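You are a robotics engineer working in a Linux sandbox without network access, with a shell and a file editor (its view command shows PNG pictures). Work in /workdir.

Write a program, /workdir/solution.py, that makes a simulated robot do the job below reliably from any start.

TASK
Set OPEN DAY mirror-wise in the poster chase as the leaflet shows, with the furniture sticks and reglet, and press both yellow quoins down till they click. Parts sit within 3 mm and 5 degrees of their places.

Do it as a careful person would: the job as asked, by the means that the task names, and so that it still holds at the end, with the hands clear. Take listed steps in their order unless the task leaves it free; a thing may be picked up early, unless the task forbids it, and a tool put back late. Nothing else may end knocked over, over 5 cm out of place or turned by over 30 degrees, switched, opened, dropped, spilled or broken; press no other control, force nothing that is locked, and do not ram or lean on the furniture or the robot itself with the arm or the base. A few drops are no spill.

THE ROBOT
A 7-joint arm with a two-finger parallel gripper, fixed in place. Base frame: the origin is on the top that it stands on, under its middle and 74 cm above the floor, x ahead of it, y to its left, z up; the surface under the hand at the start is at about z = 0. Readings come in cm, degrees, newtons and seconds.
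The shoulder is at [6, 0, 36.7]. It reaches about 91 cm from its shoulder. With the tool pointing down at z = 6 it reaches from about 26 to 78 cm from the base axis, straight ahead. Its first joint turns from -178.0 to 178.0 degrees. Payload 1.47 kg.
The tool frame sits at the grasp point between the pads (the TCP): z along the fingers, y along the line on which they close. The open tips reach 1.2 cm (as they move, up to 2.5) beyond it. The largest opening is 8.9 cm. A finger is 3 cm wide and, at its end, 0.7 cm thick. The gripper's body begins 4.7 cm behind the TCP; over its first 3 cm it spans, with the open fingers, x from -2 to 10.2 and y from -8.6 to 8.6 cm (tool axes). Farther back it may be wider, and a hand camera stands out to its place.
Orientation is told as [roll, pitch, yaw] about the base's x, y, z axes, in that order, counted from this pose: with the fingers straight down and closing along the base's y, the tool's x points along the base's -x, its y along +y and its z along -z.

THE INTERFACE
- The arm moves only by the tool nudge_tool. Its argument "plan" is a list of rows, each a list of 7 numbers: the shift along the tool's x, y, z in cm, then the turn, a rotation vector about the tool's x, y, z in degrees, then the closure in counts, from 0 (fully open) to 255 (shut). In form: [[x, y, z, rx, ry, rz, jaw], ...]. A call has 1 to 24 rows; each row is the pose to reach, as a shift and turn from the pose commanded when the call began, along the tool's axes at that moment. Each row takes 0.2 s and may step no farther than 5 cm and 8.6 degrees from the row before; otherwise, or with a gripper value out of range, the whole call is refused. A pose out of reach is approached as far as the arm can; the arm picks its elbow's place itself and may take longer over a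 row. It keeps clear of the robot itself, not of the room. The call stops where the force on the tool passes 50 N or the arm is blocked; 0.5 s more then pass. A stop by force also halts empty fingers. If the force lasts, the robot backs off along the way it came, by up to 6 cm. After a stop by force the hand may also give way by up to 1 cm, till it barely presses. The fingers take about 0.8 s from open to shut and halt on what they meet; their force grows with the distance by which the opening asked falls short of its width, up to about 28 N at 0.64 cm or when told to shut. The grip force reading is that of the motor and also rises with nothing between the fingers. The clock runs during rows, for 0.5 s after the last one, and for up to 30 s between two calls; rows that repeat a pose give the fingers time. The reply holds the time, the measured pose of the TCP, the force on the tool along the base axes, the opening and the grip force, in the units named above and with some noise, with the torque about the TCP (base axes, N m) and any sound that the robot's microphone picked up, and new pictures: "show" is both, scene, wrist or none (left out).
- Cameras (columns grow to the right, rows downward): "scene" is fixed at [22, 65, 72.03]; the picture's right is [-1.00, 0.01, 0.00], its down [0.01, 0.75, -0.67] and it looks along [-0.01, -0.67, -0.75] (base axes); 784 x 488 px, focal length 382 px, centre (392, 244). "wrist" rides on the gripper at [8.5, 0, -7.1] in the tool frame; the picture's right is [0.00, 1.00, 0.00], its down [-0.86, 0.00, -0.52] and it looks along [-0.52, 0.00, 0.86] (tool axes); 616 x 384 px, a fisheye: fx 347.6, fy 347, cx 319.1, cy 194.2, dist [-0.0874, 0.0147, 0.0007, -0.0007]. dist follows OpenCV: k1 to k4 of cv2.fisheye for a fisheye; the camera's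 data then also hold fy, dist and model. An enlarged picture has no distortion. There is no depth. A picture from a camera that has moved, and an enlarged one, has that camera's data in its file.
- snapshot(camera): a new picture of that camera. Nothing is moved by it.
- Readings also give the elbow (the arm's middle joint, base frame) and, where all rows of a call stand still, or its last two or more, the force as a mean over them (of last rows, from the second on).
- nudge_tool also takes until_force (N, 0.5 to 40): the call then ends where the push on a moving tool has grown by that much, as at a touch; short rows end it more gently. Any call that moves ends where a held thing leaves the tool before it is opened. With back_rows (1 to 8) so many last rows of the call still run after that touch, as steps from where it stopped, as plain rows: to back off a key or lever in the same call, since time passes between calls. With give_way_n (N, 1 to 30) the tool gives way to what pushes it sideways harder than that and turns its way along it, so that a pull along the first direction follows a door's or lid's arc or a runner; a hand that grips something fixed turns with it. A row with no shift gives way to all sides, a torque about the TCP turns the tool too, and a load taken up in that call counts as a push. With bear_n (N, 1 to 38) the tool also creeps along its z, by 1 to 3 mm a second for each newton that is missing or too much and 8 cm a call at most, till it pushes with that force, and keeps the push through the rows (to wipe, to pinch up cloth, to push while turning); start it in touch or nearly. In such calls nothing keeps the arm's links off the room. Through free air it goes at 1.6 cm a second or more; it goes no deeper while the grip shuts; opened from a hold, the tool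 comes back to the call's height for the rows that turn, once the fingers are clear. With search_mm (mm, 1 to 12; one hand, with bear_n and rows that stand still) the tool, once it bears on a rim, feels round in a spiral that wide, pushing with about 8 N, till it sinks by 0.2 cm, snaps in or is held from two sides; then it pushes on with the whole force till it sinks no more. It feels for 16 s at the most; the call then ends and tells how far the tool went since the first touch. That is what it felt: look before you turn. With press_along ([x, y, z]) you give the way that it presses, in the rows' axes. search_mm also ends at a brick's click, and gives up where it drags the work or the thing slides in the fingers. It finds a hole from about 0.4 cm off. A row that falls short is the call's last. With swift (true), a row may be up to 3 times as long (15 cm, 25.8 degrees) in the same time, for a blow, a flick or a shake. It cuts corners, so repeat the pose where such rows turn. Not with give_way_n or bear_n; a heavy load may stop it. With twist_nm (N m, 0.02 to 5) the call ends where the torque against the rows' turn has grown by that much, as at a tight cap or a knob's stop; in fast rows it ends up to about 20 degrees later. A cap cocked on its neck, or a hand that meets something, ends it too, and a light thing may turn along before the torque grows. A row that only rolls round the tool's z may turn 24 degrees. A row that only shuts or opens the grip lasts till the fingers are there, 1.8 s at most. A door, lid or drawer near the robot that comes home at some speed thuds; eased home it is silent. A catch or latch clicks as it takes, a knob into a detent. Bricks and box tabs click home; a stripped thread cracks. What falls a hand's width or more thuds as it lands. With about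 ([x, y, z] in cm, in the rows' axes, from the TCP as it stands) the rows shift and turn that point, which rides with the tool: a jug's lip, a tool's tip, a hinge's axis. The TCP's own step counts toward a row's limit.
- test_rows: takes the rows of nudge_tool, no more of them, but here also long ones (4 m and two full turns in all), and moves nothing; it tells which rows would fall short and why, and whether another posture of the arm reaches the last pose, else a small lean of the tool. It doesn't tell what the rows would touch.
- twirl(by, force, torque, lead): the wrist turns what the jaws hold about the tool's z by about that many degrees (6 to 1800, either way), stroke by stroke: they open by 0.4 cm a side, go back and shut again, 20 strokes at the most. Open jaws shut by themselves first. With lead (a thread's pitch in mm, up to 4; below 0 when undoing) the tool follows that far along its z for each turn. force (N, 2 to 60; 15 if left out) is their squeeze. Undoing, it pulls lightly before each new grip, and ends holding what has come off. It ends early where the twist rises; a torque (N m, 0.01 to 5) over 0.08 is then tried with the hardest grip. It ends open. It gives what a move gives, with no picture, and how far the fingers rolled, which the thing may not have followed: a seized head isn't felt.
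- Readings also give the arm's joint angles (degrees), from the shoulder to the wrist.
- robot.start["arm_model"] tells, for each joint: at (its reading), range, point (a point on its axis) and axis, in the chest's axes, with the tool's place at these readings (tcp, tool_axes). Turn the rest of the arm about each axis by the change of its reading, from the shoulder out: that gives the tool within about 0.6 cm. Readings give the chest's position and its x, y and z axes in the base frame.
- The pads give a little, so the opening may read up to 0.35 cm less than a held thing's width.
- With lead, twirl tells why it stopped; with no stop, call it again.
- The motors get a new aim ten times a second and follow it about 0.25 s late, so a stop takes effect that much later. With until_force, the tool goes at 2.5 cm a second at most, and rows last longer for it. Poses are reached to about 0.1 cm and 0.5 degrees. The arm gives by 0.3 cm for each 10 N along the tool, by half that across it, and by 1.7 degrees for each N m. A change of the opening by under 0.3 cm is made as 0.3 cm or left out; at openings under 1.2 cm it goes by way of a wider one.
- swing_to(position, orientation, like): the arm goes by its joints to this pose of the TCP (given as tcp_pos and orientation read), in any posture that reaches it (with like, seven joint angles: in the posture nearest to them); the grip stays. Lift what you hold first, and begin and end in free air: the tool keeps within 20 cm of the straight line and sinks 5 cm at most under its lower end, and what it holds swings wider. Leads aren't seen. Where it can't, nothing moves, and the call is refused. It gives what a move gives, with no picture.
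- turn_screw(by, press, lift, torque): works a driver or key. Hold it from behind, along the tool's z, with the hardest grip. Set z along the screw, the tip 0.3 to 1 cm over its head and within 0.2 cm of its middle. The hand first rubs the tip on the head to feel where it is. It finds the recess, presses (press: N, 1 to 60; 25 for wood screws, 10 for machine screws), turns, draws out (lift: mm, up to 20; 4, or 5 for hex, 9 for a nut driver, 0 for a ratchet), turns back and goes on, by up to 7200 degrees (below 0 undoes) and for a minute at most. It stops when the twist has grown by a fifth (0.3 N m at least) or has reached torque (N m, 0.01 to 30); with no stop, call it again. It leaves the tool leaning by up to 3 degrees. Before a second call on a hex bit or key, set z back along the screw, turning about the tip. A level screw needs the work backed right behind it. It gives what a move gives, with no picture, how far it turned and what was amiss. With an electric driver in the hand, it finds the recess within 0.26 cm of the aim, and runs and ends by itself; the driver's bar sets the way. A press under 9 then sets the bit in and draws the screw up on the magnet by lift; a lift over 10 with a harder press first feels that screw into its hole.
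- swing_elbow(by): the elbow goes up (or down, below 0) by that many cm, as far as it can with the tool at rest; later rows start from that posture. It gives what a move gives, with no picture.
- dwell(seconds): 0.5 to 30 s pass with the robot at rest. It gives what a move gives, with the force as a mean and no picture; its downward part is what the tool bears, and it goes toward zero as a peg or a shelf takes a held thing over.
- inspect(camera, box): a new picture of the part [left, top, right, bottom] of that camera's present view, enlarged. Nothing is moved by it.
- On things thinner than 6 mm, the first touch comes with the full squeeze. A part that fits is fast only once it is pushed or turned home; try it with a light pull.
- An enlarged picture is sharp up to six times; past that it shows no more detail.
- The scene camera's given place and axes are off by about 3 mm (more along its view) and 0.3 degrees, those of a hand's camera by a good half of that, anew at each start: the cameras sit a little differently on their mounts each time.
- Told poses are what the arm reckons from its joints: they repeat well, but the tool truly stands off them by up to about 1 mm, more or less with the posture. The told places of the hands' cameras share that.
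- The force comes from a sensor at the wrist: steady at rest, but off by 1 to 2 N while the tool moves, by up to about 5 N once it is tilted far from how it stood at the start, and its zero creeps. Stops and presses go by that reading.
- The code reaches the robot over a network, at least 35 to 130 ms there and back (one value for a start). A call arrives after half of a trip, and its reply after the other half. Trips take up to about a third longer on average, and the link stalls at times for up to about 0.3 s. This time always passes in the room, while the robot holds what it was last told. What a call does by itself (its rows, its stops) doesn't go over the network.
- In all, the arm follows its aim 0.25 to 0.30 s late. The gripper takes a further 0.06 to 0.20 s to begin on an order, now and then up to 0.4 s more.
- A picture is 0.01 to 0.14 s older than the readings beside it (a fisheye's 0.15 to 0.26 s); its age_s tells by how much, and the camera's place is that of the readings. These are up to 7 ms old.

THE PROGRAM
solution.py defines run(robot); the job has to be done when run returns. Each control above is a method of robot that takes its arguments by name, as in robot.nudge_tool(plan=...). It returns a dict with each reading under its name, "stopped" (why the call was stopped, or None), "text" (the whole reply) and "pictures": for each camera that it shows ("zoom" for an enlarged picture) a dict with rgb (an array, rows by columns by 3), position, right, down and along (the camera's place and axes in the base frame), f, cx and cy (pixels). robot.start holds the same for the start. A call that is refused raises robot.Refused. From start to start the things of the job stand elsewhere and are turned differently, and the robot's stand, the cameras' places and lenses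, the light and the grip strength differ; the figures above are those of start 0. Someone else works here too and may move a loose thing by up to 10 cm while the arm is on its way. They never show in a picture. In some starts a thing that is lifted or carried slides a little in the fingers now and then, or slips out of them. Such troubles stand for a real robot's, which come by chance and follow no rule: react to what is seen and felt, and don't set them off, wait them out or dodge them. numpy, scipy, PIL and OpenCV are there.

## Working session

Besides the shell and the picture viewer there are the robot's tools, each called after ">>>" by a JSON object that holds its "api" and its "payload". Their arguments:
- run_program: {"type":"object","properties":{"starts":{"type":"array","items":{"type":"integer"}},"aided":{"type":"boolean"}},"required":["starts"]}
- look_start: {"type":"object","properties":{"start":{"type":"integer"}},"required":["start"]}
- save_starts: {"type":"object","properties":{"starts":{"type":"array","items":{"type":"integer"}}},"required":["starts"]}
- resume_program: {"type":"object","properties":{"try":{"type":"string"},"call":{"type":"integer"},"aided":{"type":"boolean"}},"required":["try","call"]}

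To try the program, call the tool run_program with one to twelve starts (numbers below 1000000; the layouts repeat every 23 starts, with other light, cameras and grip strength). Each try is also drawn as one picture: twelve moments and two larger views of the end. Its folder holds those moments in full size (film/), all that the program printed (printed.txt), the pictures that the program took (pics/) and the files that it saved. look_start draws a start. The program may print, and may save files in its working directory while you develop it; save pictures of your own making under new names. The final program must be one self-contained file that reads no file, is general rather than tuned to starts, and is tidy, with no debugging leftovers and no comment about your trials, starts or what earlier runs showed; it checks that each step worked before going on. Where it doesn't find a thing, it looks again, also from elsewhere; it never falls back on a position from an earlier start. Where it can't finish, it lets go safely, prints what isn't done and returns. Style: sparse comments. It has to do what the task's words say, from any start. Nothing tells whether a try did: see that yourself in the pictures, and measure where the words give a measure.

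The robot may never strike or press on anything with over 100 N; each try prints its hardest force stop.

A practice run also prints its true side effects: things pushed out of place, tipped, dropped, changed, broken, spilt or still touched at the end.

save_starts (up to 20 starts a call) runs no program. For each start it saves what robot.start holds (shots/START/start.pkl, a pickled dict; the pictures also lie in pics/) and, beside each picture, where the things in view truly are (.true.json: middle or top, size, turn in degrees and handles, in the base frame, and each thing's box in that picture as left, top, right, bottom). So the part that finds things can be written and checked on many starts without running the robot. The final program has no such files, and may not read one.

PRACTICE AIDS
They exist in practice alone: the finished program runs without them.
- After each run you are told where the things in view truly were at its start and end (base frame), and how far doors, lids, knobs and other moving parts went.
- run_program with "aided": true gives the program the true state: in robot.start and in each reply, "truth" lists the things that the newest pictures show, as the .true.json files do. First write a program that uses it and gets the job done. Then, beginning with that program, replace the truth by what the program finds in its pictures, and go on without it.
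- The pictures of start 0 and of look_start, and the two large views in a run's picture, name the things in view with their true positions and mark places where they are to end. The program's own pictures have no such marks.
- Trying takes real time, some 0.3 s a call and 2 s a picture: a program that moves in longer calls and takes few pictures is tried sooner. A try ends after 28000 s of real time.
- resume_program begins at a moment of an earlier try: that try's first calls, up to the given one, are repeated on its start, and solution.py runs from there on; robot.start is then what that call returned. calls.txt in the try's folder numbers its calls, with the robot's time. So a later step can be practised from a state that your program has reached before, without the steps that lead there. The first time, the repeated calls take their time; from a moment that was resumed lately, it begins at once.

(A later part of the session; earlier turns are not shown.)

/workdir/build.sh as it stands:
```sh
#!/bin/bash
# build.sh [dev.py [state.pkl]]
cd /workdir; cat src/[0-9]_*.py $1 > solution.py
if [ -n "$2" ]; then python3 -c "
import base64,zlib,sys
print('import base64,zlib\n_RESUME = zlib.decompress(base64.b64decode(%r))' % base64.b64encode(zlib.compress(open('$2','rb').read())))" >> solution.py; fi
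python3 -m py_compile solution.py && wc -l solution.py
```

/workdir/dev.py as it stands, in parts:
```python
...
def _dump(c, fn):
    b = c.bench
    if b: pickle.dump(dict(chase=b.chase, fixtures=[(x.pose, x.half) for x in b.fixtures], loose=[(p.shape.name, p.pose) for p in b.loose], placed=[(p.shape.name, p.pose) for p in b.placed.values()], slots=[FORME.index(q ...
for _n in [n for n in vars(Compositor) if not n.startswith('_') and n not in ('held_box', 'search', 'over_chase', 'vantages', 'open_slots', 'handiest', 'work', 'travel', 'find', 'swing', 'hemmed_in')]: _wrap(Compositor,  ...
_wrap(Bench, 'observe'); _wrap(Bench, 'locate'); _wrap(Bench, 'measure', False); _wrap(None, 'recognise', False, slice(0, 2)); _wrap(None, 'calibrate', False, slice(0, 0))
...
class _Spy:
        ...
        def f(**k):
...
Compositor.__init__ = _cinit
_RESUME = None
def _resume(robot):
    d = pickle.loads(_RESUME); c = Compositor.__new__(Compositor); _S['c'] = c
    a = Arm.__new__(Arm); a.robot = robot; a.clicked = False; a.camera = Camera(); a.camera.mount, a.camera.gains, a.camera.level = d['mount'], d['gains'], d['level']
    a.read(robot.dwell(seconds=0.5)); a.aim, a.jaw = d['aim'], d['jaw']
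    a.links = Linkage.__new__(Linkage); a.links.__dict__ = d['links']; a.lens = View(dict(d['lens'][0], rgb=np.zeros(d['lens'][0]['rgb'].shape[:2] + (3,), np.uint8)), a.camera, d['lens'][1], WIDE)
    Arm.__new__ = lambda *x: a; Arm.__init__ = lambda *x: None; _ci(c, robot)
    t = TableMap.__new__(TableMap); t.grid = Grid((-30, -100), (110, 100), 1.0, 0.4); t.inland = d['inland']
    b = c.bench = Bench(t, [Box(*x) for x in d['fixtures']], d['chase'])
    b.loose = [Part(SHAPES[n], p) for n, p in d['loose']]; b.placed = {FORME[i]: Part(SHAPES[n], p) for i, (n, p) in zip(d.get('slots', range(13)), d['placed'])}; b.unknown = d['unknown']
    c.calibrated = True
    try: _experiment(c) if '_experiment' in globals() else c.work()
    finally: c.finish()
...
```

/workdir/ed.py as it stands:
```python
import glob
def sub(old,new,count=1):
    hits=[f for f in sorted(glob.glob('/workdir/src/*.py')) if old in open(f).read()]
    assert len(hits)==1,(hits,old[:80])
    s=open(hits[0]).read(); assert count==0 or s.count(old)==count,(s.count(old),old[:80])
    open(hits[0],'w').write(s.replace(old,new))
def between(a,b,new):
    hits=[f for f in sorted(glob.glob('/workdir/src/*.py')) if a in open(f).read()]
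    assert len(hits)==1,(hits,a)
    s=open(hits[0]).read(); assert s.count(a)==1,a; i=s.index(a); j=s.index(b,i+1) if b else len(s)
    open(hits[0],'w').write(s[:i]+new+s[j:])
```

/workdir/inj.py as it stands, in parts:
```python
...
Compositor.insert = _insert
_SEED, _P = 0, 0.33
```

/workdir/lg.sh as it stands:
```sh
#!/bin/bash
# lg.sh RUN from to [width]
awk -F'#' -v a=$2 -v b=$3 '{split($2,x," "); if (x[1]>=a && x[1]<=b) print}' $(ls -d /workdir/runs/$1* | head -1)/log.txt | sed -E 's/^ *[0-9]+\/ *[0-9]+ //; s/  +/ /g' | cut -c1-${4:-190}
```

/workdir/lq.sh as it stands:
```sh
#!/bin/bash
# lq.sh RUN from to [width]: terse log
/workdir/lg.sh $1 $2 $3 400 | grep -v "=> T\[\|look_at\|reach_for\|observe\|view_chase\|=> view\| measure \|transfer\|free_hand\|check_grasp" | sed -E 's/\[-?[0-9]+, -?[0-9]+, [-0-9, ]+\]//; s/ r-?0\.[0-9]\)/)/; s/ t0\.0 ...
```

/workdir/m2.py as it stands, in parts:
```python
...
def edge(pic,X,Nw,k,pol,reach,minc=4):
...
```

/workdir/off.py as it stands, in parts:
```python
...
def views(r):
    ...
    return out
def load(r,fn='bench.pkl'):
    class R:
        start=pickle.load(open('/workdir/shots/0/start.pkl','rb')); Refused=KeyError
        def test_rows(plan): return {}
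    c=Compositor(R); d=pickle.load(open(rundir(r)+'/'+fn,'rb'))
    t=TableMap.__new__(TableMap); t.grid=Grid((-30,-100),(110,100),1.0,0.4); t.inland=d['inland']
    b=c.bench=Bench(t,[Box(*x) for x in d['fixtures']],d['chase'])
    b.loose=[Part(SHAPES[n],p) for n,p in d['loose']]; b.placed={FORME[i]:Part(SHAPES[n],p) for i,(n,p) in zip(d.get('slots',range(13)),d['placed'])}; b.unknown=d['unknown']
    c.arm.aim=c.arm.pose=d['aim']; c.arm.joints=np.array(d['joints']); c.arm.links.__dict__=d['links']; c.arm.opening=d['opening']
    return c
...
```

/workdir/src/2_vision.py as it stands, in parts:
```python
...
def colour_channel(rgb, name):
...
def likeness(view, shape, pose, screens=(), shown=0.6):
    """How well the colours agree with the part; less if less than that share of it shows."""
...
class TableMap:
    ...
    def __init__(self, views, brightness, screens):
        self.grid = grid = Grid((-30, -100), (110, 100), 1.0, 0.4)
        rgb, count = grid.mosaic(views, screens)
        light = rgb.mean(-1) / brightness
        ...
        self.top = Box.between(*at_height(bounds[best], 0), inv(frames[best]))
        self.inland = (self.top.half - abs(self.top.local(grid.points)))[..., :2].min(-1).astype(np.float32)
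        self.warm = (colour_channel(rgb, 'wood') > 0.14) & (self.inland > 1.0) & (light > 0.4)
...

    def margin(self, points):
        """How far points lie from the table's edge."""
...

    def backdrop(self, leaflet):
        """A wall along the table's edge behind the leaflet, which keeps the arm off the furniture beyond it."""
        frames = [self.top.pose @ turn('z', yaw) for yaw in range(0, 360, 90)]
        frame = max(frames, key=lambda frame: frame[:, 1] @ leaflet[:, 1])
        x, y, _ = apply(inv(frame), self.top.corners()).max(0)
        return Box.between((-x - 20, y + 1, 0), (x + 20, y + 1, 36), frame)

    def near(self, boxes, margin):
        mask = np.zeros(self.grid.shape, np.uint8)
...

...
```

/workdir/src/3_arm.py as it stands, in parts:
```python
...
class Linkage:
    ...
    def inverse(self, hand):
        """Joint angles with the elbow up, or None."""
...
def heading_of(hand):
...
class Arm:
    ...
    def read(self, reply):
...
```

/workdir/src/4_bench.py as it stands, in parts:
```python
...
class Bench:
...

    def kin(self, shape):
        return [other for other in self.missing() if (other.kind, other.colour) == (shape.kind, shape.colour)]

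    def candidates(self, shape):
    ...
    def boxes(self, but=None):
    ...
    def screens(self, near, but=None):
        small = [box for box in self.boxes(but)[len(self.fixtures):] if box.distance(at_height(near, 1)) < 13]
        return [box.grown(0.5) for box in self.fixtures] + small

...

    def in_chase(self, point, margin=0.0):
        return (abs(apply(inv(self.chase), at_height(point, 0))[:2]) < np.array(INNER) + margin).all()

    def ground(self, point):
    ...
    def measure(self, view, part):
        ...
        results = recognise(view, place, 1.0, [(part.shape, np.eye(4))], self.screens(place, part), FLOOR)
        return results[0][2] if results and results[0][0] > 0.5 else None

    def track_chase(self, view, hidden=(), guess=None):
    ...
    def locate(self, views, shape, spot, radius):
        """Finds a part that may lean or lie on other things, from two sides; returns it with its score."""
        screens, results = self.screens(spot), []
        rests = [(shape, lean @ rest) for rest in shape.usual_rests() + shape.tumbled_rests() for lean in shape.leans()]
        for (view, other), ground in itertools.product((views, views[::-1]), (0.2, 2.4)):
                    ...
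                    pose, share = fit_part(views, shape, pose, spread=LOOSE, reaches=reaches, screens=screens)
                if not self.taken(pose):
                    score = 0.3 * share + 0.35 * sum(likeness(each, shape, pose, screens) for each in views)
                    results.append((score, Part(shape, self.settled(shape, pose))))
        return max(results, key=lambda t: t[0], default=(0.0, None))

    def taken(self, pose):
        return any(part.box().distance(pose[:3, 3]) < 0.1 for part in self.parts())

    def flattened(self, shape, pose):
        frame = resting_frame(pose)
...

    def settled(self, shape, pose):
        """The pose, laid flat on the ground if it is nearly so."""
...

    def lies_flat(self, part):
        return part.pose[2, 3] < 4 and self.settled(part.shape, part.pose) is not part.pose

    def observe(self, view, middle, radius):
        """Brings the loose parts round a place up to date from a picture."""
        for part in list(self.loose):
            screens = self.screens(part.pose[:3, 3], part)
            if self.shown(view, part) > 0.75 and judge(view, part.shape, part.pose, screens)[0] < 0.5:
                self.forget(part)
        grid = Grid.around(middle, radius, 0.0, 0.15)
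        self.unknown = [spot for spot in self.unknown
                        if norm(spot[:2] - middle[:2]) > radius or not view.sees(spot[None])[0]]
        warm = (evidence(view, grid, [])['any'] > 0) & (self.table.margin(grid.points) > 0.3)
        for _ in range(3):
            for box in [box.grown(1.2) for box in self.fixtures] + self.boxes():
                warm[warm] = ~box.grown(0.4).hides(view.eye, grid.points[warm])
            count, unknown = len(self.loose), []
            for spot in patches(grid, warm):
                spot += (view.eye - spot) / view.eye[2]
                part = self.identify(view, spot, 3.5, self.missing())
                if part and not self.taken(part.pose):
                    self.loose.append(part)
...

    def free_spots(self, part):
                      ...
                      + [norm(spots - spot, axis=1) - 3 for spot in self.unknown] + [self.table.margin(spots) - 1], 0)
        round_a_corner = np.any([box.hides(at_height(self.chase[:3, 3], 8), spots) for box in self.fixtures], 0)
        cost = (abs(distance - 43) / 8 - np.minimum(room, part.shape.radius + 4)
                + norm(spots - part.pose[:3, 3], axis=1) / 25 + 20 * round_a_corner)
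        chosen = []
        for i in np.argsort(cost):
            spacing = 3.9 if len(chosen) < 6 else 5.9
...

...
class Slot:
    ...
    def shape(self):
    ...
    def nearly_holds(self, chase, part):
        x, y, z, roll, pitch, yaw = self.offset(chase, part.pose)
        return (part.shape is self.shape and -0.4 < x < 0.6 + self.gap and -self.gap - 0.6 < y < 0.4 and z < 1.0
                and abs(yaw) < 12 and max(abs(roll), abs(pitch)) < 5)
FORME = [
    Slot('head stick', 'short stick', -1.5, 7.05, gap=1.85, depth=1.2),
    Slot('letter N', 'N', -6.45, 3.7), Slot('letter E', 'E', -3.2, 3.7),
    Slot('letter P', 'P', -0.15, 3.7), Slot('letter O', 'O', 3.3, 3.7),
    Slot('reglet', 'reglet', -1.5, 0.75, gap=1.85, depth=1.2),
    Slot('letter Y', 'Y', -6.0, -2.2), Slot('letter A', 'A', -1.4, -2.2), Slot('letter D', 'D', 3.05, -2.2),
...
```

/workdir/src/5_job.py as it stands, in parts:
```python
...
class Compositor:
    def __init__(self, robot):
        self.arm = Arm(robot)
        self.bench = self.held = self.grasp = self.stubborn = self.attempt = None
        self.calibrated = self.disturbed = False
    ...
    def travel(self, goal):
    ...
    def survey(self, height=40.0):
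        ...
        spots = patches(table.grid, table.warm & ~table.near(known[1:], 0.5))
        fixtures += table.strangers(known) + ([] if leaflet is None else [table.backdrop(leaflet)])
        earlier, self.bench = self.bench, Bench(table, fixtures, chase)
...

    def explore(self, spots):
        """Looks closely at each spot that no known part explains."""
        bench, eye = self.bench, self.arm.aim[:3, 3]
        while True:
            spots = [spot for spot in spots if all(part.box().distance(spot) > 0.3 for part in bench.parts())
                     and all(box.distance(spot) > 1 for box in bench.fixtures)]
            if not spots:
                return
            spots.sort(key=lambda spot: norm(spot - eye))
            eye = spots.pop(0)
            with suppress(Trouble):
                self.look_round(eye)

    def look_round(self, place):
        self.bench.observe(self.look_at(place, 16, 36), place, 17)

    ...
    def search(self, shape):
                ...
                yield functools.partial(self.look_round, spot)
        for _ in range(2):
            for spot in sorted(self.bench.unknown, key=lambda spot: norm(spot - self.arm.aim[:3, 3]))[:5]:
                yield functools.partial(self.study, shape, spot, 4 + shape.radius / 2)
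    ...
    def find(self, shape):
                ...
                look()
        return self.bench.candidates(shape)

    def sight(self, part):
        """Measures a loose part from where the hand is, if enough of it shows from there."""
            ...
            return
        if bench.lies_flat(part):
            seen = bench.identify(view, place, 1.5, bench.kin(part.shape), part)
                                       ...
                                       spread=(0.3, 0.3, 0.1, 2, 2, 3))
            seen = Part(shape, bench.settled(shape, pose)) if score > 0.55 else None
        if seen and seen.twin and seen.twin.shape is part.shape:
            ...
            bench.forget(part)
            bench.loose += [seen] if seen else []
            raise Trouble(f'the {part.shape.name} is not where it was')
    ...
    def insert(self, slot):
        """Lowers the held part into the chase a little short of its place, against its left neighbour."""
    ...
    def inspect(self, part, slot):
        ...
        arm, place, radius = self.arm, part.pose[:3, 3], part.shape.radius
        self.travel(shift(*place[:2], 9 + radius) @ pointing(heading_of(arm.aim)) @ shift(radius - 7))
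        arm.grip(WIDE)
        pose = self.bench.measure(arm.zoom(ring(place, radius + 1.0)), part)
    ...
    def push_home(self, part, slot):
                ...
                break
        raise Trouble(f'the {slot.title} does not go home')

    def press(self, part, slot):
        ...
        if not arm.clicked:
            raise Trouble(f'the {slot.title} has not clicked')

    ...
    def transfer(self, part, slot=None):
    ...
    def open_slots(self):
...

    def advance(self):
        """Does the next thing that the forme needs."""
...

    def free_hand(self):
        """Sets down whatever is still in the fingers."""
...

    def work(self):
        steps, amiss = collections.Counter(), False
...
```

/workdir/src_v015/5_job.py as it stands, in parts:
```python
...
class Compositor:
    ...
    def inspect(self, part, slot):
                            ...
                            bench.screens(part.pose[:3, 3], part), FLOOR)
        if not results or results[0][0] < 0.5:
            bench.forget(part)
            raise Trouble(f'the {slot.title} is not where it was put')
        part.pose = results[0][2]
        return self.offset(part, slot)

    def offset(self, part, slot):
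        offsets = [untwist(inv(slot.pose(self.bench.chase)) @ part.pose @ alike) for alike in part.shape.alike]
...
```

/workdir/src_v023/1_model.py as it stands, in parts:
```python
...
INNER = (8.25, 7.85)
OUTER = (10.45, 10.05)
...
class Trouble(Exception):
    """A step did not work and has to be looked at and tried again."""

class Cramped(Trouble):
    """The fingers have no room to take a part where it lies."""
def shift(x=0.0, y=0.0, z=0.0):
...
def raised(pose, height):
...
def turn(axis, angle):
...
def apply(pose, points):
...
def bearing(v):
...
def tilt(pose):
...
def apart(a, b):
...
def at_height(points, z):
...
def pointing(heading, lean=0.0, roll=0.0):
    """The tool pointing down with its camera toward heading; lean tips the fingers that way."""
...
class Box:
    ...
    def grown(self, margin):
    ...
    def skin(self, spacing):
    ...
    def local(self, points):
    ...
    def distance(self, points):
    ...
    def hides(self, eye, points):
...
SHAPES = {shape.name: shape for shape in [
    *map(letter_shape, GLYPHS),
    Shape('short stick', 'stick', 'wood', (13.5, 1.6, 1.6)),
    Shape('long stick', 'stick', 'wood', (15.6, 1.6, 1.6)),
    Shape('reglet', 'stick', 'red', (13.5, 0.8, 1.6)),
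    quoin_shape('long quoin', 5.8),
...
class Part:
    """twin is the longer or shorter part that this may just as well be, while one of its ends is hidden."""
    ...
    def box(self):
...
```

```bash
cd /workdir && f() { echo == $@; ./lq.sh $@ 190 | grep -v "fit \[\| nudge\|find_chase" | cut -c1-165; }; f 024_start0 509 539 | grep -v swing; f 024_start14 393 404; f 024_start22 51 56;  f 024_start22 196 207;  f 024_start22 552 558
```

```text
== 024_start0 509 539
#510 locate [view115 view116] D [51.83 18.43 10.76] 9
#510 locate => [0.69 DP(52.52,17.31,3.85 y157.0 t2.2)]
#510 look_round [51.83 18.43 10.76]
#512 review 
#512 misplaced 0.24
#514 recognise view118 [48.54 12.01 1.2 ] => [[0.84 short stick P(48.62,11.92,1.20 y178.0)]]
#514 recognise view118 [53.61 15.18 1.55] => [[0.40 N P(53.70,15.38,1.55 y-1.9)]]
#514 recognise view118 [50.36 15.29 1.55] => [[0.39 E P(50.28,15.30,1.55 y178.0)] [0.29 E P(51.12,15.26,1.55 y-2.4)]]
#514 recognise view118 [47.31 15.4 1.55] => [[0.72 P P(47.23,15.40,1.55 y177.8)] [0.24 P P(47.21,16.29,1.55 y-1.2)]]
#514 recognise view118 [43.86 15.53 1.55] => [[0.81 O P(43.78,15.51,1.55 y-2.7)]]
#514 recognise view118 [48.77 18.3 1.2 ] => [[0.58 reglet P(48.79,18.35,1.20 y-2.0)]]
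#514 recognise view118 [53.37 21.09 1.55] => [[0.68 Y P(53.38,21.18,1.55 y179.0)] [0.43 Y P(53.23,21.67,1.55 y28.4)]]
#514 recognise view118 [48.77 21.25 1.55] => [[0.92 A P(48.72,21.34,1.55 y177.9)] [0.42 A P(48.56,21.07,1.55 y-49.6)]]
#516 recognise view119 [53.64 15.16 1.55] => []
#516 recognise view119 [50.4 15.28 1.55] => [[0.39 E P(50.40,15.22,1.55 y173.0)] [0.20 E P(50.10,15.25,1.55 y-6.3)]]
#516 misplaced => [[letter E None]]
#516 advance 
#516 pick DP(52.52,17.31,3.85 y157.0 t2.2) None
#518 sight DP(52.52,17.31,3.85 y157.0 t2.2)
#520 sight DP(52.54,17.40,3.95 y158.2 t1.2)
#525 put_down P(28.00,18.00,1.15 y-140.7) 5.10
#528 release 6.20
#530 advance 
#530 study E [50.4 15.28 1.55] 9
#535 locate [view122 view123] E [50.4 15.28 1.55] 9
#535 locate => [0.68 EP(50.25,15.27,1.55 y178.1)]
#535 pick EP(50.25,15.27,1.55 y178.1) letter E
#535 !! TROUBLE there is no room to take the E
#535 slide EP(50.25,15.27,1.55 y178.1)
#535 !! TROUBLE there is no way to get at the E
#535 recover 
#536 . dwell 0 H(55.63,17.29,17.27 h19.0 l-14.9) w 8.87  
#538 look_round [55.63 17.29 17.08]
== 024_start14 393 404
#395 push => True
#395 inspect YP(53.16,22.00,1.55 y-176.3) letter Y
#395 !! TROUBLE a place is out of reach
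#395 recover 
#396 . dwell 0 H(52.87,25.56,8.56 h-176.2) w 0.0  
#397 . swing 0 H(47.31,19.46,14.98 h25.1) w 0.0  
#399 look_round [52.88 25.56 8.63]
#400 . swing 0 H(53.16,25.74,27.73 h28.6 l10.0) w 8.89  
#401 review 
#401 misplaced 0.24
#402 . swing 0 H(47.38,19.48,14.97 h-19.9) w 8.89  
#403 recognise view93 [49.32 12.52 1.2 ] => [[0.88 short stick P(49.37,12.46,1.20 y4.0)]]
#403 recognise view93 [54.03 16.19 1.55] => [[0.82 N P(54.02,16.21,1.55 y3.6)]]
#403 recognise view93 [50.79 15.97 1.55] => [[0.79 E P(50.77,15.96,1.55 y-176.2)] [0.50 E P(51.76,16.01,1.55 y3.9)]]
#403 recognise view93 [47.74 15.77 1.55] => [[0.72 P P(47.72,15.76,1.55 y-176.3)] [0.29 P P(47.62,16.53,1.55 y4.0)]]
#403 recognise view93 [44.3 15.54 1.55] => [[0.86 O P(44.23,15.50,1.55 y3.5)]]
#403 recognise view93 [48.89 18.8 1.2 ] => [[0.79 reglet P(48.90,18.84,1.20 y3.8)]]
#403 misplaced => []
#403 advance 
#403 pick YP(53.16,22.00,1.55 y-176.3) letter Y
#403 !! TROUBLE there is no room to take the Y
#403 slide YP(53.16,22.00,1.55 y-176.3)
== 024_start22 51 56
#53 put_down P(24.00,-18.00,0.80 y-105.0) 1.60
#53 !! TROUBLE no clear way for the arm
#53 recover 
#54 . dwell 0 H(20.67,24.82,7.58 h-2.3 l-15.0) w 1.6  
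#54 put_down P(24.00,-18.00,0.80 y15.0) 1.70 4.50
#55 . swing 0 H(33.86,4.22,38.00 h-83.5 l-16.3 r-1.5) w 1.6  
#56 . swing 0 H(23.37,-18.15,18.63 h-165.0 l-14.9) w 1.6  
== 024_start22 196 207
#198 push => True
#198 inspect EP(47.49,15.27,1.55 y178.6) letter E
#198 !! TROUBLE a place is out of reach
#198 recover 
#199 . dwell 0 H(47.28,18.84,8.60 h178.7) w 0.0  
#200 . swing 0 H(44.36,19.09,15.04 h26.6) w 0.0  
#202 look_round [47.29 18.84 8.62]
#203 . swing 0 H(47.31,18.95,27.61 h24.7 l9.9) w 8.88  
#204 review 
#204 misplaced 0.24
#205 . swing 0 H(44.53,19.10,15.00 h-18.6) w 8.88  
#206 recognise view50 [45.78 12.03 1.2 ] => [[0.94 short stick P(45.66,12.00,1.20 y178.4)]]
#206 recognise view50 [50.82 15.25 1.55] => [[0.85 N P(50.82,15.28,1.55 y-1.3)]]
#206 misplaced => []
#206 advance 
#206 pick EP(47.49,15.27,1.55 y178.6) letter E
#206 !! TROUBLE there is no room to take the E
#206 slide EP(47.49,15.27,1.55 y178.6)
== 024_start22 552 558
#554 insert foot stick
#554 !! TROUBLE no clear way for the arm
#554 recover 
#555 . dwell 0 H(23.96,-18.04,8.13 h-165.1) w 1.6  
#555 put_down P(24.00,-18.00,0.80 y135.0) 1.70 4.50
#556 . swing 0 H(23.98,-18.06,8.14 h-44.9) w 1.6  
#558 release 2.80
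```

```bash
cd /workdir && cat > e1.py <<'E'
import sys; sys.path.insert(0,'/workdir')
from ed import *
between('''    def backdrop(self, leaflet):''','''    def near(self, boxes''','''    def backdrop(self, leaflet):
        """A wall and a roof that keep the arm off the furniture beyond the table's edge behind the leaflet."""
        frames = [self.top.pose @ turn('z', yaw) for yaw in range(0, 360, 90)]
        frame = max(frames, key=lambda frame: frame[:, 1] @ leaflet[:, 1])
        x, y, _ = apply(inv(frame), self.top.corners()).max(0) + (20, 1, 0)
        return [Box.between((-x, y, 0), (x, y, 36), frame), Box.between((-x, y, 36), (x, y + 36, 36), frame)]

''')
sub("([] if leaflet is None else [table.backdrop(leaflet)])","([] if leaflet is None else table.backdrop(leaflet))")
between('''    def explore(self, spots):''','''    def look_round(''','''    def explore(self, spots):
        """Looks closely at the spots that no known part explains, till the forme's parts are all found."""
        bench, eye = self.bench, self.arm.aim[:3, 3]
        while True:
            spots = [spot for spot in spots if all(part.box().distance(spot) > 0.3 for part in bench.parts())
                     and all(box.distance(spot) > 1 for box in bench.fixtures)]
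            spots.sort(key=lambda spot: norm(spot - eye) + 200 * bench.out_of_the_way(spot))
            if not spots or bench.complete() and bench.out_of_the_way(spots[0]):
                break
            eye = spots.pop(0)
            with suppress(Trouble):
                self.look_round(eye)
        bench.unknown += spots

''')
sub('''    def kin(self, shape):''','''    def complete(self):
        known = collections.Counter(part.shape for part in self.parts())
        return not collections.Counter(slot.shape for slot in FORME) - known

    def kin(self, shape):''')
sub('''    def in_chase(self, point, margin=0.0):''','''    def out_of_the_way(self, spots, margin=0.0):
        """Whether something tall stands between the chase and each spot."""
        eye = at_height(self.chase[:3, 3], 8)
        return np.any([box.grown(margin).hides(eye, spots) for box in self.fixtures], 0)

    def in_chase(self, point, margin=0.0):''')
sub('''        round_a_corner = np.any([box.hides(at_height(self.chase[:3, 3], 8), spots) for box in self.fixtures], 0)
''','')
sub('''                + norm(spots - part.pose[:3, 3], axis=1) / 25 + 20 * round_a_corner)
''','''                + norm(spots - part.pose[:3, 3], axis=1) / 25
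                + 20 * self.out_of_the_way(spots) + 4 * self.out_of_the_way(spots, 6.0))
''')
# measuring in the chase
sub('''        return results[0][2] if results and results[0][0] > 0.5 else None
''','''        if not results or results[0][0] < 0.5:
            return None
        corners = apply(inv(self.chase) @ results[0][2], part.shape.corners)[:, :2]
        in_the_wall = np.maximum(corners.max(0) - INNER, 0) + np.minimum(corners.min(0) + INNER, 0)
        pose = self.chase @ shift(*-in_the_wall) @ inv(self.chase) @ results[0][2]
        return pose if self.has_room(Part(part.shape, pose), part) else None
''')
between('''    def taken(self, pose):''','''    def flattened(''','''    def has_room(self, part, but=None):
        """Whether a part can be where it seems to be: on the table, and not inside something else."""
        core = Box(part.pose, np.maximum(part.shape.size / 2 - 0.45, 0.05)).skin(0.5)
        solids = self.boxes(but)[len(self.fixtures):]
        return self.table.margin(core).max() > 0 and all(box.distance(core).min() > 0 for box in solids)

''')
sub('''                if not self.taken(pose):
                    score = 0.3 * share + 0.35 * sum(likeness(each, shape, pose, screens) for each in views)
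                    results.append((score, Part(shape, self.settled(shape, pose))))
''','''                part = self.settled(Part(shape, pose))
                if self.has_room(part):
                    score = 0.3 * share + 0.35 * sum(likeness(each, shape, pose, screens) for each in views)
                    results.append((score - 0.03 * (tilt(pose) > 135), part))
''')
sub("if part and not self.taken(part.pose):","if part and self.has_room(part):")
between('''    def settled(self, shape, pose):''','''    def observe(''','''    def lies_flat(self, part):
        flat = self.flattened(part.shape, part.pose)
        return part.pose[2, 3] < flat[2, 3] or abs(apply(flat - part.pose, part.shape.corners)).max() < 0.3

    def settled(self, part, but=None):
        """The part, laid flat on the ground if it is nearly so, or else lowered onto what is under it."""
        if self.lies_flat(part):
            return Part(part.shape, self.flattened(part.shape, part.pose))
        for drop in np.arange(0, 0.8, 0.05):
            points = apply(raised(part.pose, -drop - 0.3), part.shape.faces)
            if points[:, 2].min() < -0.25 or any(box.distance(points).min() < -0.25 for box in self.boxes(but)):
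                break
        return Part(part.shape, raised(part.pose, -drop))

    def littered(self):
        """Whether a part lies on top of the forme."""
        return any(self.in_chase(part.pose[:3, 3], 2.0) and not self.lies_flat(part) for part in self.loose)

''')
sub("        if bench.lies_flat(part):","        if bench.lies_flat(part) and part.pose[2, 3] < 4:")
sub("seen = Part(shape, bench.settled(shape, pose)) if score > 0.55 else None","seen = bench.settled(Part(shape, pose), part) if score > 0.55 else None")
sub("            bench.loose += [seen] if seen else []","            bench.loose += [seen] if seen and bench.has_room(seen) else []")
sub("return (part.shape is self.shape and -0.4 < x <","return (part.shape is self.shape and -0.5 < x <")
# inspect from a reachable side
sub('''        self.travel(shift(*place[:2], 9 + radius) @ pointing(heading_of(arm.aim)) @ shift(radius - 7))
''','''        sides = [shift(*place[:2], 9 + radius) @ pointing(heading_of(arm.aim) + turned) @ shift(radius - 7)
                 for turned in (0, 180, 90, -90)]
        self.travel(min(sides, key=lambda hand: arm.links.inverse(hand) is None))
''')
sub('''class Cramped(Trouble):''','''class Jammed(Trouble):
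    """A part lies at its place but does not go home there."""


class Cramped(Trouble):''')
sub("raise Trouble(f'the {slot.title} does not go home')","raise Jammed(f'the {slot.title} does not go home')")
sub("raise Trouble(f'the {slot.title} has not clicked')","raise Jammed(f'the {slot.title} has not clicked')")
between('''    def advance(self):''','''    def free_hand(''','''    def seat(self, part, slot):
        try:
            (self.press if part.shape.kind == 'quoin' else self.push_home)(part, slot)
        except Jammed:
            self.jammed = part
            raise
        part.pose, self.bench.placed[slot] = slot.pose(self.bench.chase), part
        self.bench.loose.remove(part)
        self.disturbed |= slot.title in ('letter D', 'side stick')

    def advance(self):
        """Does the next thing that the forme needs."""
        bench, jammed, self.jammed = self.bench, self.jammed, None
        for slot, part in itertools.product(self.open_slots()[::-1], bench.loose):
            if part is not jammed and slot.nearly_holds(bench.chase, part):
                return self.seat(part, slot)
        slot = self.open_slots()[0]
        for part in bench.loose:
            if part.shape is not slot.shape and bench.in_chase(part.pose[:3, 3], 2.0):
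                return self.transfer(part)
        parts = bench.candidates(slot.shape)
        if not parts:
            return self.find(slot.shape)
        self.transfer(min(parts, key=lambda part: apart(part.pose, bench.chase) + 50 * bool(part.twin)), slot)

''')
sub('''                look()
        return self.bench.candidates(shape)
''','''                look()
''')
sub("self.grasp = self.stubborn = self.attempt","self.grasp = self.jammed = self.attempt")
sub('''            step = self.survey if not self.calibrated else self.recover if amiss or self.held else \\
                self.review if self.disturbed else self.advance
''','''            step = self.next_step(amiss)
''')
sub('''    def work(self):''','''    def next_step(self, amiss):
        if not self.calibrated:
            return self.survey
        if amiss or self.held:
            return self.recover
        return self.review if self.disturbed and not self.bench.littered() else self.advance

    def work(self):''')
sub('''        for _ in range(2):
            for spot in sorted(self.bench.unknown''','''            yield functools.partial(self.study, shape, self.bench.chase[:3, 3], 11)
        for _ in range(2):
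            for spot in sorted(self.bench.unknown''')
E
python3 e1.py && sed -i "s/'swing', 'hemmed_in')/'swing', 'hemmed_in', 'next_step', 'seat')/" dev.py && ./build.sh dev.py && grep -n "settled\|taken\|lies_flat\|stubborn" src/*.py; awk 'length>120 {print FILENAME": "FNR": "length}' src/*.py
```

```text
2197 solution.py
src/4_bench.py:130:                part = self.settled(Part(shape, pose))
src/4_bench.py:147:    def lies_flat(self, part):
src/4_bench.py:151:    def settled(self, part, but=None):
src/4_bench.py:153:        if self.lies_flat(part):
src/4_bench.py:163:        return any(self.in_chase(part.pose[:3, 3], 2.0) and not self.lies_flat(part) for part in self.loose)
src/4_bench.py:410:        """The shifts by which the part can slide to where it can be taken, the roomiest first."""
src/5_job.py:66:        """Wide pictures of the whole table, taken from above everything on it."""
src/5_job.py:208:        if bench.lies_flat(part) and part.pose[2, 3] < 4:
src/5_job.py:213:            seen = bench.settled(Part(shape, pose), part) if score > 0.55 else None
src/5_job.py:256:        """Presses the shut fingertips on a part and draws it to where it can be taken."""
```

```bash
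cd /workdir && cat > e1.py <<'E'
import sys; sys.path.insert(0,'/workdir')
from ed import *
sub('''            if points[:, 2].min() < -0.25 or any(box.distance(points).min() < -0.25 for box in self.boxes(but)):
                break
''','''            lowest = points[points[:, 2].argmin()]
            if min(lowest[2] - self.ground(lowest), *(box.distance(points).min() for box in self.boxes(but))) < -0.25:
                break
''')
E
python3 e1.py; ls runs/024_start8/*.pkl | tr '\n' ' ' | sed 's/runs.024_start8.//g'; echo; ls runs/024_start0/*7[0-9][0-9].pkl | tr '\n' ' '; OMP_NUM_THREADS=1 python3 - <<'E'
exec(open('off.py').read().split("if __name__")[0])
def d(p): return (p.shape.name,p.pose[:3,3],round(bearing(p.pose[:,0])),round(tilt(p.pose)))
A=views('024_start8'); c=load('024_start8','trouble281.pkl'); t=time.time()
s,p=c.bench.locate((A[68],A[69]),SHAPES['O'],np.array([29.31,-35.63,10.74]),9); print(s,p and d(p),time.time()-t)
B=views('024_start0'); c=load('024_start0','trouble722.pkl'); t=time.time()
s,p=c.bench.locate((B[165],B[166]),SHAPES['long quoin'],np.array([40.23,26.95,11.46]),9); print(s,p and d(p),time.time()-t)
E
```

```text
bench.pkl state102.pkl state114.pkl state131.pkl state143.pkl state160.pkl state172.pkl state186.pkl state209.pkl state211.pkl state228.pkl state249.pkl state268.pkl state291.pkl state293.pkl state300.pkl state357.pkl state359.pkl state416.pkl state418.pkl state475.pkl state477.pkl state534.pkl state536.pkl state593.pkl state595.pkl state652.pkl state654.pkl state67.pkl state711.pkl state713.pkl state770.pkl state772.pkl state82.pkl trouble199.pkl trouble281.pkl trouble296.pkl trouble352.pkl trouble411.pkl trouble470.pkl trouble529.pkl trouble57.pkl trouble588.pkl trouble647.pkl trouble706.pkl trouble765.pkl trouble824.pkl views.pkl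 
runs/024_start0/state709.pkl runs/024_start0/state732.pkl runs/024_start0/state736.pkl runs/024_start0/state752.pkl runs/024_start0/state756.pkl runs/024_start0/state765.pkl runs/024_start0/state767.pkl runs/024_start0/state772.pkl runs/024_start0/state774.pkl runs/024_start0/state779.pkl runs/024_start0/state781.pkl runs/024_start0/state786.pkl runs/024_start0/state788.pkl runs/024_start0/state793.pkl runs/024_start0/state795.pkl runs/024_start0/trouble722.pkl runs/024_start0/trouble746.pkl runs/024_start0/trouble759.pkl runs/024_start0/trouble767.pkl runs/024_start0/trouble774.pkl runs/024_start0/trouble781.pkl runs/024_start0/trouble788.pkl runs/024_start0/trouble795.pkl 0.0 None 7.975214719772339
0.854063809091407 ('long quoin', array([40.41, 25.66,  2.72]), -14, 90) 4.803936958312988
```

```bash
cd /workdir && cat > e1.py <<'E'
import sys; sys.path.insert(0,'/workdir')
from ed import *
between('''        self.inland = (self.top.half''','''    def backdrop(''','''        inland = self.margin(grid.points) > 1.0
        self.warm = (colour_channel(rgb, 'wood') > 0.14) & inland & (light > 0.4)
        self.covered = ~self.bare & inland & (count > 0)

    def margin(self, points):
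        """How far points lie from the table's edge."""
        return (self.top.half - abs(self.top.local(points)))[..., :2].min(-1)

    def hides(self, eye, points):
        """Whether the points are seen against the floor, whose colour is that of the parts."""
        return self.margin(eye + (points - eye) * (eye[2] / np.maximum(eye[2] - points[..., 2:], 0.1))) < 0

''')
sub("return [box.grown(0.5) for box in self.fixtures] + small","return [box.grown(0.5) for box in self.fixtures] + small + [self.table]")
import re
s=open('dev.py').read()
s=s.replace("inland=b.table.inland","top=(b.table.top.pose, b.table.top.half)")
old="t.inland = d['inland']"
new="t.top = _top(d, t.grid)"
s=s.replace(old,new).replace("_RESUME = None","""def _top(d, grid):
    if 'top' in d: return Box(*d['top'])
    c, sz, a = cv2.minAreaRect(grid.points[d['inland'] > 0][:, :2].astype(np.float32)); return Box(shift(*c) @ turn('z', a), np.r_[sz, 0] / 2)
_RESUME = None""")
open('dev.py','w').write(s)
s=open('off.py').read()
s=s.replace("t.inland=d['inland']","t.top=_top(d,t.grid)").replace("def load(","""def _top(d, grid):
    if 'top' in d: return Box(*d['top'])
    c, sz, a = cv2.minAreaRect(grid.points[d['inland'] > 0][:, :2].astype(np.float32)); return Box(shift(*c) @ turn('z', a), np.r_[sz, 0] / 2)
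def load(""")
open('off.py','w').write(s)
E
python3 e1.py; grep -n inland *.py | grep -v "^solution\|^e1" | cut -c1-220; OMP_NUM_THREADS=1 python3 - <<'E'
exec(open('off.py').read().split("if __name__")[0])
def d(p): return (p.shape.name,p.pose[:3,3],round(bearing(p.pose[:,0])),round(tilt(p.pose)))
A=views('024_start8'); c=load('024_start8','trouble281.pkl'); t=time.time()
s,p=c.bench.locate((A[68],A[69]),SHAPES['O'],np.array([29.31,-35.63,10.74]),9); print(s,p and d(p),time.time()-t)
for r in sorted(glob.glob('runs/02[34]*')+glob.glob('runs/019*')):
    fs=sorted(glob.glob(r+'/state*.pkl'),key=lambda f:int(f.split('state')[1][:-4]))
    if not fs: continue
    c=load(r[5:],fs[0].split('/')[-1]); b=c.bench
    print(r[5:],b.table.top.half[:2]*2,'least margin',sorted((round(b.table.margin(p.box().corners()).min(),1),p.shape.name) for p in b.loose)[:2],'chase %.1f'%b.table.margin(Box(b.chase,np.array([*OUTER,1])).corners()).min())
E
```

```text
dev.py:93:    c, sz, a = cv2.minAreaRect(grid.points[d['inland'] > 0][:, :2].astype(np.float32)); return Box(shift(*c) @ turn('z', a), np.r_[sz, 0] / 2)
devinj.py:49:    if b: pickle.dump(dict(chase=b.chase, fixtures=[(x.pose, x.half) for x in b.fixtures], loose=[(p.shape.name, p.pose) for p in b.loose], placed=[(p.shape.name, p.pose) for p in b.placed.values()], slots=[
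devinj.py:98:    t = TableMap.__new__(TableMap); t.grid = Grid((-30, -100), (110, 100), 1.0, 0.4); t.inland = d['inland']
off.py:16:    c, sz, a = cv2.minAreaRect(grid.points[d['inland'] > 0][:, :2].astype(np.float32)); return Box(shift(*c) @ turn('z', a), np.r_[sz, 0] / 2)
t_survey.py:16:    im=np.dstack([M.warm*255,M.bare*120+(M.inland>0)*40,M.covered*200]).astype(np.uint8)
0.823104757707833 ('O', array([ 28.86, -35.23,   3.84]), -99, 14) 6.918360233306885
019_start24 [ 68.  114.8] least margin [(np.float64(1.6), 'long stick'), (np.float64(4.6), 'short quoin')] chase 8.8
019_start25 [ 66.63 115.26] least margin [(np.float64(0.4), 'N'), (np.float64(2.9), 'long quoin')] chase 10.2
019_start26 [ 68.43 114.46] least margin [(np.float64(-0.1), 'long quoin'), (np.float64(1.3), 'A')] chase 9.7
019_start27 [ 67.53 114.42] least margin [(np.float64(-0.5), 'A'), (np.float64(1.7), 'long quoin')] chase 10.2
019_start28 [ 67.68 115.17] least margin [(np.float64(1.7), 'short stick'), (np.float64(2.9), 'E')] chase 10.2
019_start29 [ 67.2 113.6] least margin [(np.float64(0.2), 'D'), (np.float64(3.2), 'reglet')] chase 7.8
019_start31 [ 66.94 117.34] least margin [(np.float64(2.4), 'N'), (np.float64(5.2), 'short stick')] chase 2.8
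023_start32 [ 68.  114.4] least margin [(np.float64(0.8), 'Y'), (np.float64(3.2), 'short stick')] chase 22.9
023_start33 [ 68.  114.4] least margin [(np.float64(0.5), 'O'), (np.float64(1.3), 'A')] chase 9.4
023_start38 [ 68.17 116.25] least margin [(np.float64(0.8), 'long quoin'), (np.float64(1.4), 'reglet')] chase 8.6
023_start39 [ 67.03 116.81] least margin [(np.float64(0.8), 'A'), (np.float64(0.8), 'short quoin')] chase 8.5
023_start40 [115.63  67.91] least margin [(np.float64(0.0), 'short stick'), (np.float64(0.1), 'N')] chase 9.4
023_start42 [ 68.38 114.95] least margin [(np.float64(-0.2), 'O'), (np.float64(1.1), 'E')] chase 10.2
023_start43 [ 68.68 114.49] least margin [(np.float64(3.0), 'short stick'), (np.float64(3.4), 'short quoin')] chase 9.7
023_start49 [ 68.72 115.35] least margin [(np.float64(-0.0), 'long quoin'), (np.float64(1.4), 'A')] chase 9.7
024_start0 [115.7   68.93] least margin [(np.float64(1.7), 'N'), (np.float64(3.5), 'long quoin')] chase 9.6
024_start11 [ 69.04 115.73] least margin [(np.float64(-0.9), 'Y'), (np.float64(1.2), 'D')] chase 9.9
024_start12 [ 68.  114.8] least margin [(np.float64(-0.9), 'N'), (np.float64(7.2), 'V')] chase 7.5
024_start14 [ 68.34 114.67] least margin [(np.float64(-0.7), 'reglet'), (np.float64(0.4), 'P')] chase 7.9
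024_start22 [114.68  68.57] least margin [(np.float64(1.7), 'N'), (np.float64(2.1), 'short stick')] chase 9.5
024_start8 [ 67.39 117.03] least margin [(np.float64(0.1), 'short stick'), (np.float64(2.4), 'N')] chase 2.8
```

```bash
cd /workdir && cat > e1.py <<'E'
import sys; sys.path.insert(0,'/workdir')
from ed import *
sub("np.maximum(eye[2] - points[..., 2:], 0.1))) < 0","np.maximum(eye[2] - points[..., 2:], 0.1))) < -3.5")
sub("return self.table.margin(core).max() > 0 and","return self.table.margin(core).max() > -0.8 and")
E
python3 e1.py; cat t_mc.py | head -50; cat t_plan.py | head -40;  OMP_NUM_THREADS=1 python3 - <<'E'
exec(open('off.py').read().split("if __name__")[0])
def d(p): return (p.shape.name,p.pose[:3,3],round(bearing(p.pose[:,0])),round(tilt(p.pose)))
A=views('024_start8'); c=load('024_start8','trouble281.pkl'); t=time.time()
s,p=c.bench.locate((A[68],A[69]),SHAPES['O'],np.array([29.31,-35.63,10.74]),9); print(s,p and d(p),time.time()-t)
E
```

```text
# Monte-Carlo: one part displaced by up to 10 cm; can the planner deal with it?
from t_plan import *
import signal
rng=np.random.default_rng(int(sys.argv[1])); N=int(sys.argv[2]); fails=[]
def setup(s):
    class R: start=pickle.load(open(f'/workdir/shots/{s}/start.pkl','rb'))
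    arm=Arm(R); T=truth(s); g=lambda n:[t for t in T if t['name']==n]
    if not g('poster chase'): return
    c=g('poster chase')[0]; chase=shift(*c['centre'][:2])@turn('z',c['yaw']); fx=list(ROBOT_STAND)
    for t in g('leaflet'):
        L=min((shift(*t['centre'][:2])@turn('z',t['yaw']+a)@shift(0,-9.65) for a in (0,180)),key=lambda L:apart(L,chase)); fx+=leaflet_boxes(L)
    B=Bench(Tab(np.array([t['centre'][:2] for t in T]+[(0,0)])),fx,chase); B.loose=list(filter(None,map(part_of,T)))
    return (arm,B) if len(B.loose)>10 else None
def alarm(*a): raise Trouble('slow')
signal.signal(signal.SIGALRM,alarm)
n=0
while n<N and __name__=='__main__':
    s=rng.integers(23)
    if s==21 or not (r:=setup(s)): continue
    arm,B=r; k=rng.integers(13)
    for slot in FORME[:k]:
        for p in B.candidates(slot.shape)[:1]: B.loose.remove(p); p.pose=slot.pose(B.chase); B.placed[slot]=p
    slot=FORME[k]
    if not B.candidates(slot.shape): continue
    p=B.candidates(slot.shape)[0]; old=p.pose; a=rng.uniform(0,7); d=rng.uniform(4,10)
    p.pose=shift(d*np.cos(a),d*np.sin(a))@shift(*old[:2,3])@turn('z',rng.uniform(-25,25))@shift(*-old[:2,3])@old
    if p.box().distance(B.obstacles(p)).min()<0.8 or B.table.margin(p.pose[:3,3])<2 or B.in_chase(p.pose[:3,3]): continue
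    n+=1; new=p.pose; t=time.time(); signal.alarm(90)
    try:
        for j in range(7):
            try: f=Planner(arm,B,p,slot).plan()
            except Cramped:
                h,w=Planner(arm,B,p).sliding(); print('   ',n,slot.title,p.pose[:2,3],'slide',desc(h),w,'%.0fs'%(time.time()-t),flush=True); p.pose=shift(*unit(w)*min(3.5,norm(w)))@p.pose; continue
            if f.target is None: break
            p.pose=f.target
    except Trouble as e:
        print(n,'start',s,slot.title,old[:2,3],'->',new[:2,3],'yaw %.0f'%bearing(new[:,0]),'gap %.1f'%Part(p.shape,new).box().distance(B.obstacles(p)).min(),'step',j,str(e)[:9],'%.0fs'%(time.time()-t),flush=True); fails.append((s,k,old,new)); pickle.dump(fails,open(f'my/mc{sys.argv[1]}.pkl','wb'))
    signal.alarm(0)
print('done',n)
import pickle,time,json,glob,sys
exec(''.join(open(f).read() for f in sorted(glob.glob('/workdir/src/[1-4]_*.py'))))
np.set_printoptions(suppress=True,precision=0,linewidth=170)
def truth(s):
    T={}
    for f in glob.glob(f'/workdir/shots/{s}/pics/*.true.json'):
        d=json.load(open(f)); d=d if isinstance(d,list) else d['things']
        for t in d: T[t['name'],tuple(t['centre'])]=t
    return list(T.values())
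def part_of(t):
    n=t['name']; c=t['centre']
    if n.startswith('letter'): sh=SHAPES[n.split()[1].upper()]
    elif 'stick' in n: sh=SHAPES[n.replace('furniture ','')]
    elif 'reglet' in n: sh=SHAPES['reglet']
    elif 'quoin' in n: sh=SHAPES[n]
    else: return None
    return Part(sh,sh.resting(turn('z',t['yaw']+(90 if n=='short quoin' else 0))@sh.usual_rests()[0],*c[:2]))
class Tab:
    def __init__(s,pts): s.h=ConvexHull(pts)
    def margin(s,p): return 7-(np.asarray(p)[...,:2]@s.h.equations[:,:2].T+s.h.equations[:,2]).max(-1)
def desc(h):
    hd=heading_of(h); r=inv(pointing(hd))[:3,:3]@h[:3,:3]
    return f'({h[0,3]:.0f},{h[1,3]:.0f}) h{hd:.0f} l{np.degrees(np.arctan2(r[0,2],r[0,0])):.0f} r{np.degrees(np.arcsin(h[2,1])):.0f}'
if __name__=='__main__':
  for s in map(int,sys.argv[1:]):
    class R: start=pickle.load(open(f'/workdir/shots/{s}/start.pkl','rb'))
    arm=Arm(R); T=truth(s); g=lambda n:[t for t in T if t['name']==n]
    if not g('poster chase'): continue
    c=g('poster chase')[0]; chase=shift(*c['centre'][:2])@turn('z',c['yaw']); fx=list(ROBOT_STAND)
    for t in g('leaflet'):
        L=min((shift(*t['centre'][:2])@turn('z',t['yaw']+a)@shift(0,-9.65) for a in (0,180)),key=lambda L:apart(L,chase)); fx+=leaflet_boxes(L)
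    B=Bench(Tab(np.array([t['centre'][:2] for t in T]+[(0,0)])),fx,chase); B.loose=list(filter(None,map(part_of,T)))
    print('START',s,len(B.loose))
    for slot in FORME:
        ps=[p for p in B.loose if p.shape is slot.shape]
        if not ps: continue
        p=ps[0]; t=time.time(); out=''
        try:
          for k in range(7):
            P=Planner(arm,B,p,slot); f=P.final(p.pose)
0.7986812387069445 ('O', array([ 22.2 , -43.42,   2.76]), -129, 71) 9.13328242301941
```

```bash
cd /workdir && cat > e1.py <<'E'
import sys; sys.path.insert(0,'/workdir')
from ed import *
sub("np.maximum(eye[2] - points[..., 2:], 0.1))) < -3.5","np.maximum(eye[2] - points[..., 2:], 0.1))) < 0.5")
sub(" + small + [self.table]"," + small")
sub("        screens, results = self.screens(spot), []\n","        screens, results = self.screens(spot) + [self.table], []\n")
E
python3 e1.py;  OMP_NUM_THREADS=1 python3 - <<'E'
exec(open('off.py').read().split("if __name")[0])
def d(p): return (p.shape.name,p.pose[:3,3],round(bearing(p.pose[:,0])),round(tilt(p.pose)))
A=views('024_start8'); c=load('024_start8','trouble281.pkl'); t=time.time()
s,p=c.bench.locate((A[68],A[69]),SHAPES['O'],np.array([29.31,-35.63,10.74]),9); print(s,p and d(p),time.time()-t)
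E
cat dev.py inj.py > devinj.py; sed -i 's/^_SEED, _P = 0, 0.33/_SEED, _P = 1, 0.33/' devinj.py; ./build.sh devinj.py
```

```text
0.823104757707833 ('O', array([ 28.86, -35.23,   3.84]), -99, 14) 6.4262378215789795
2223 solution.py
```

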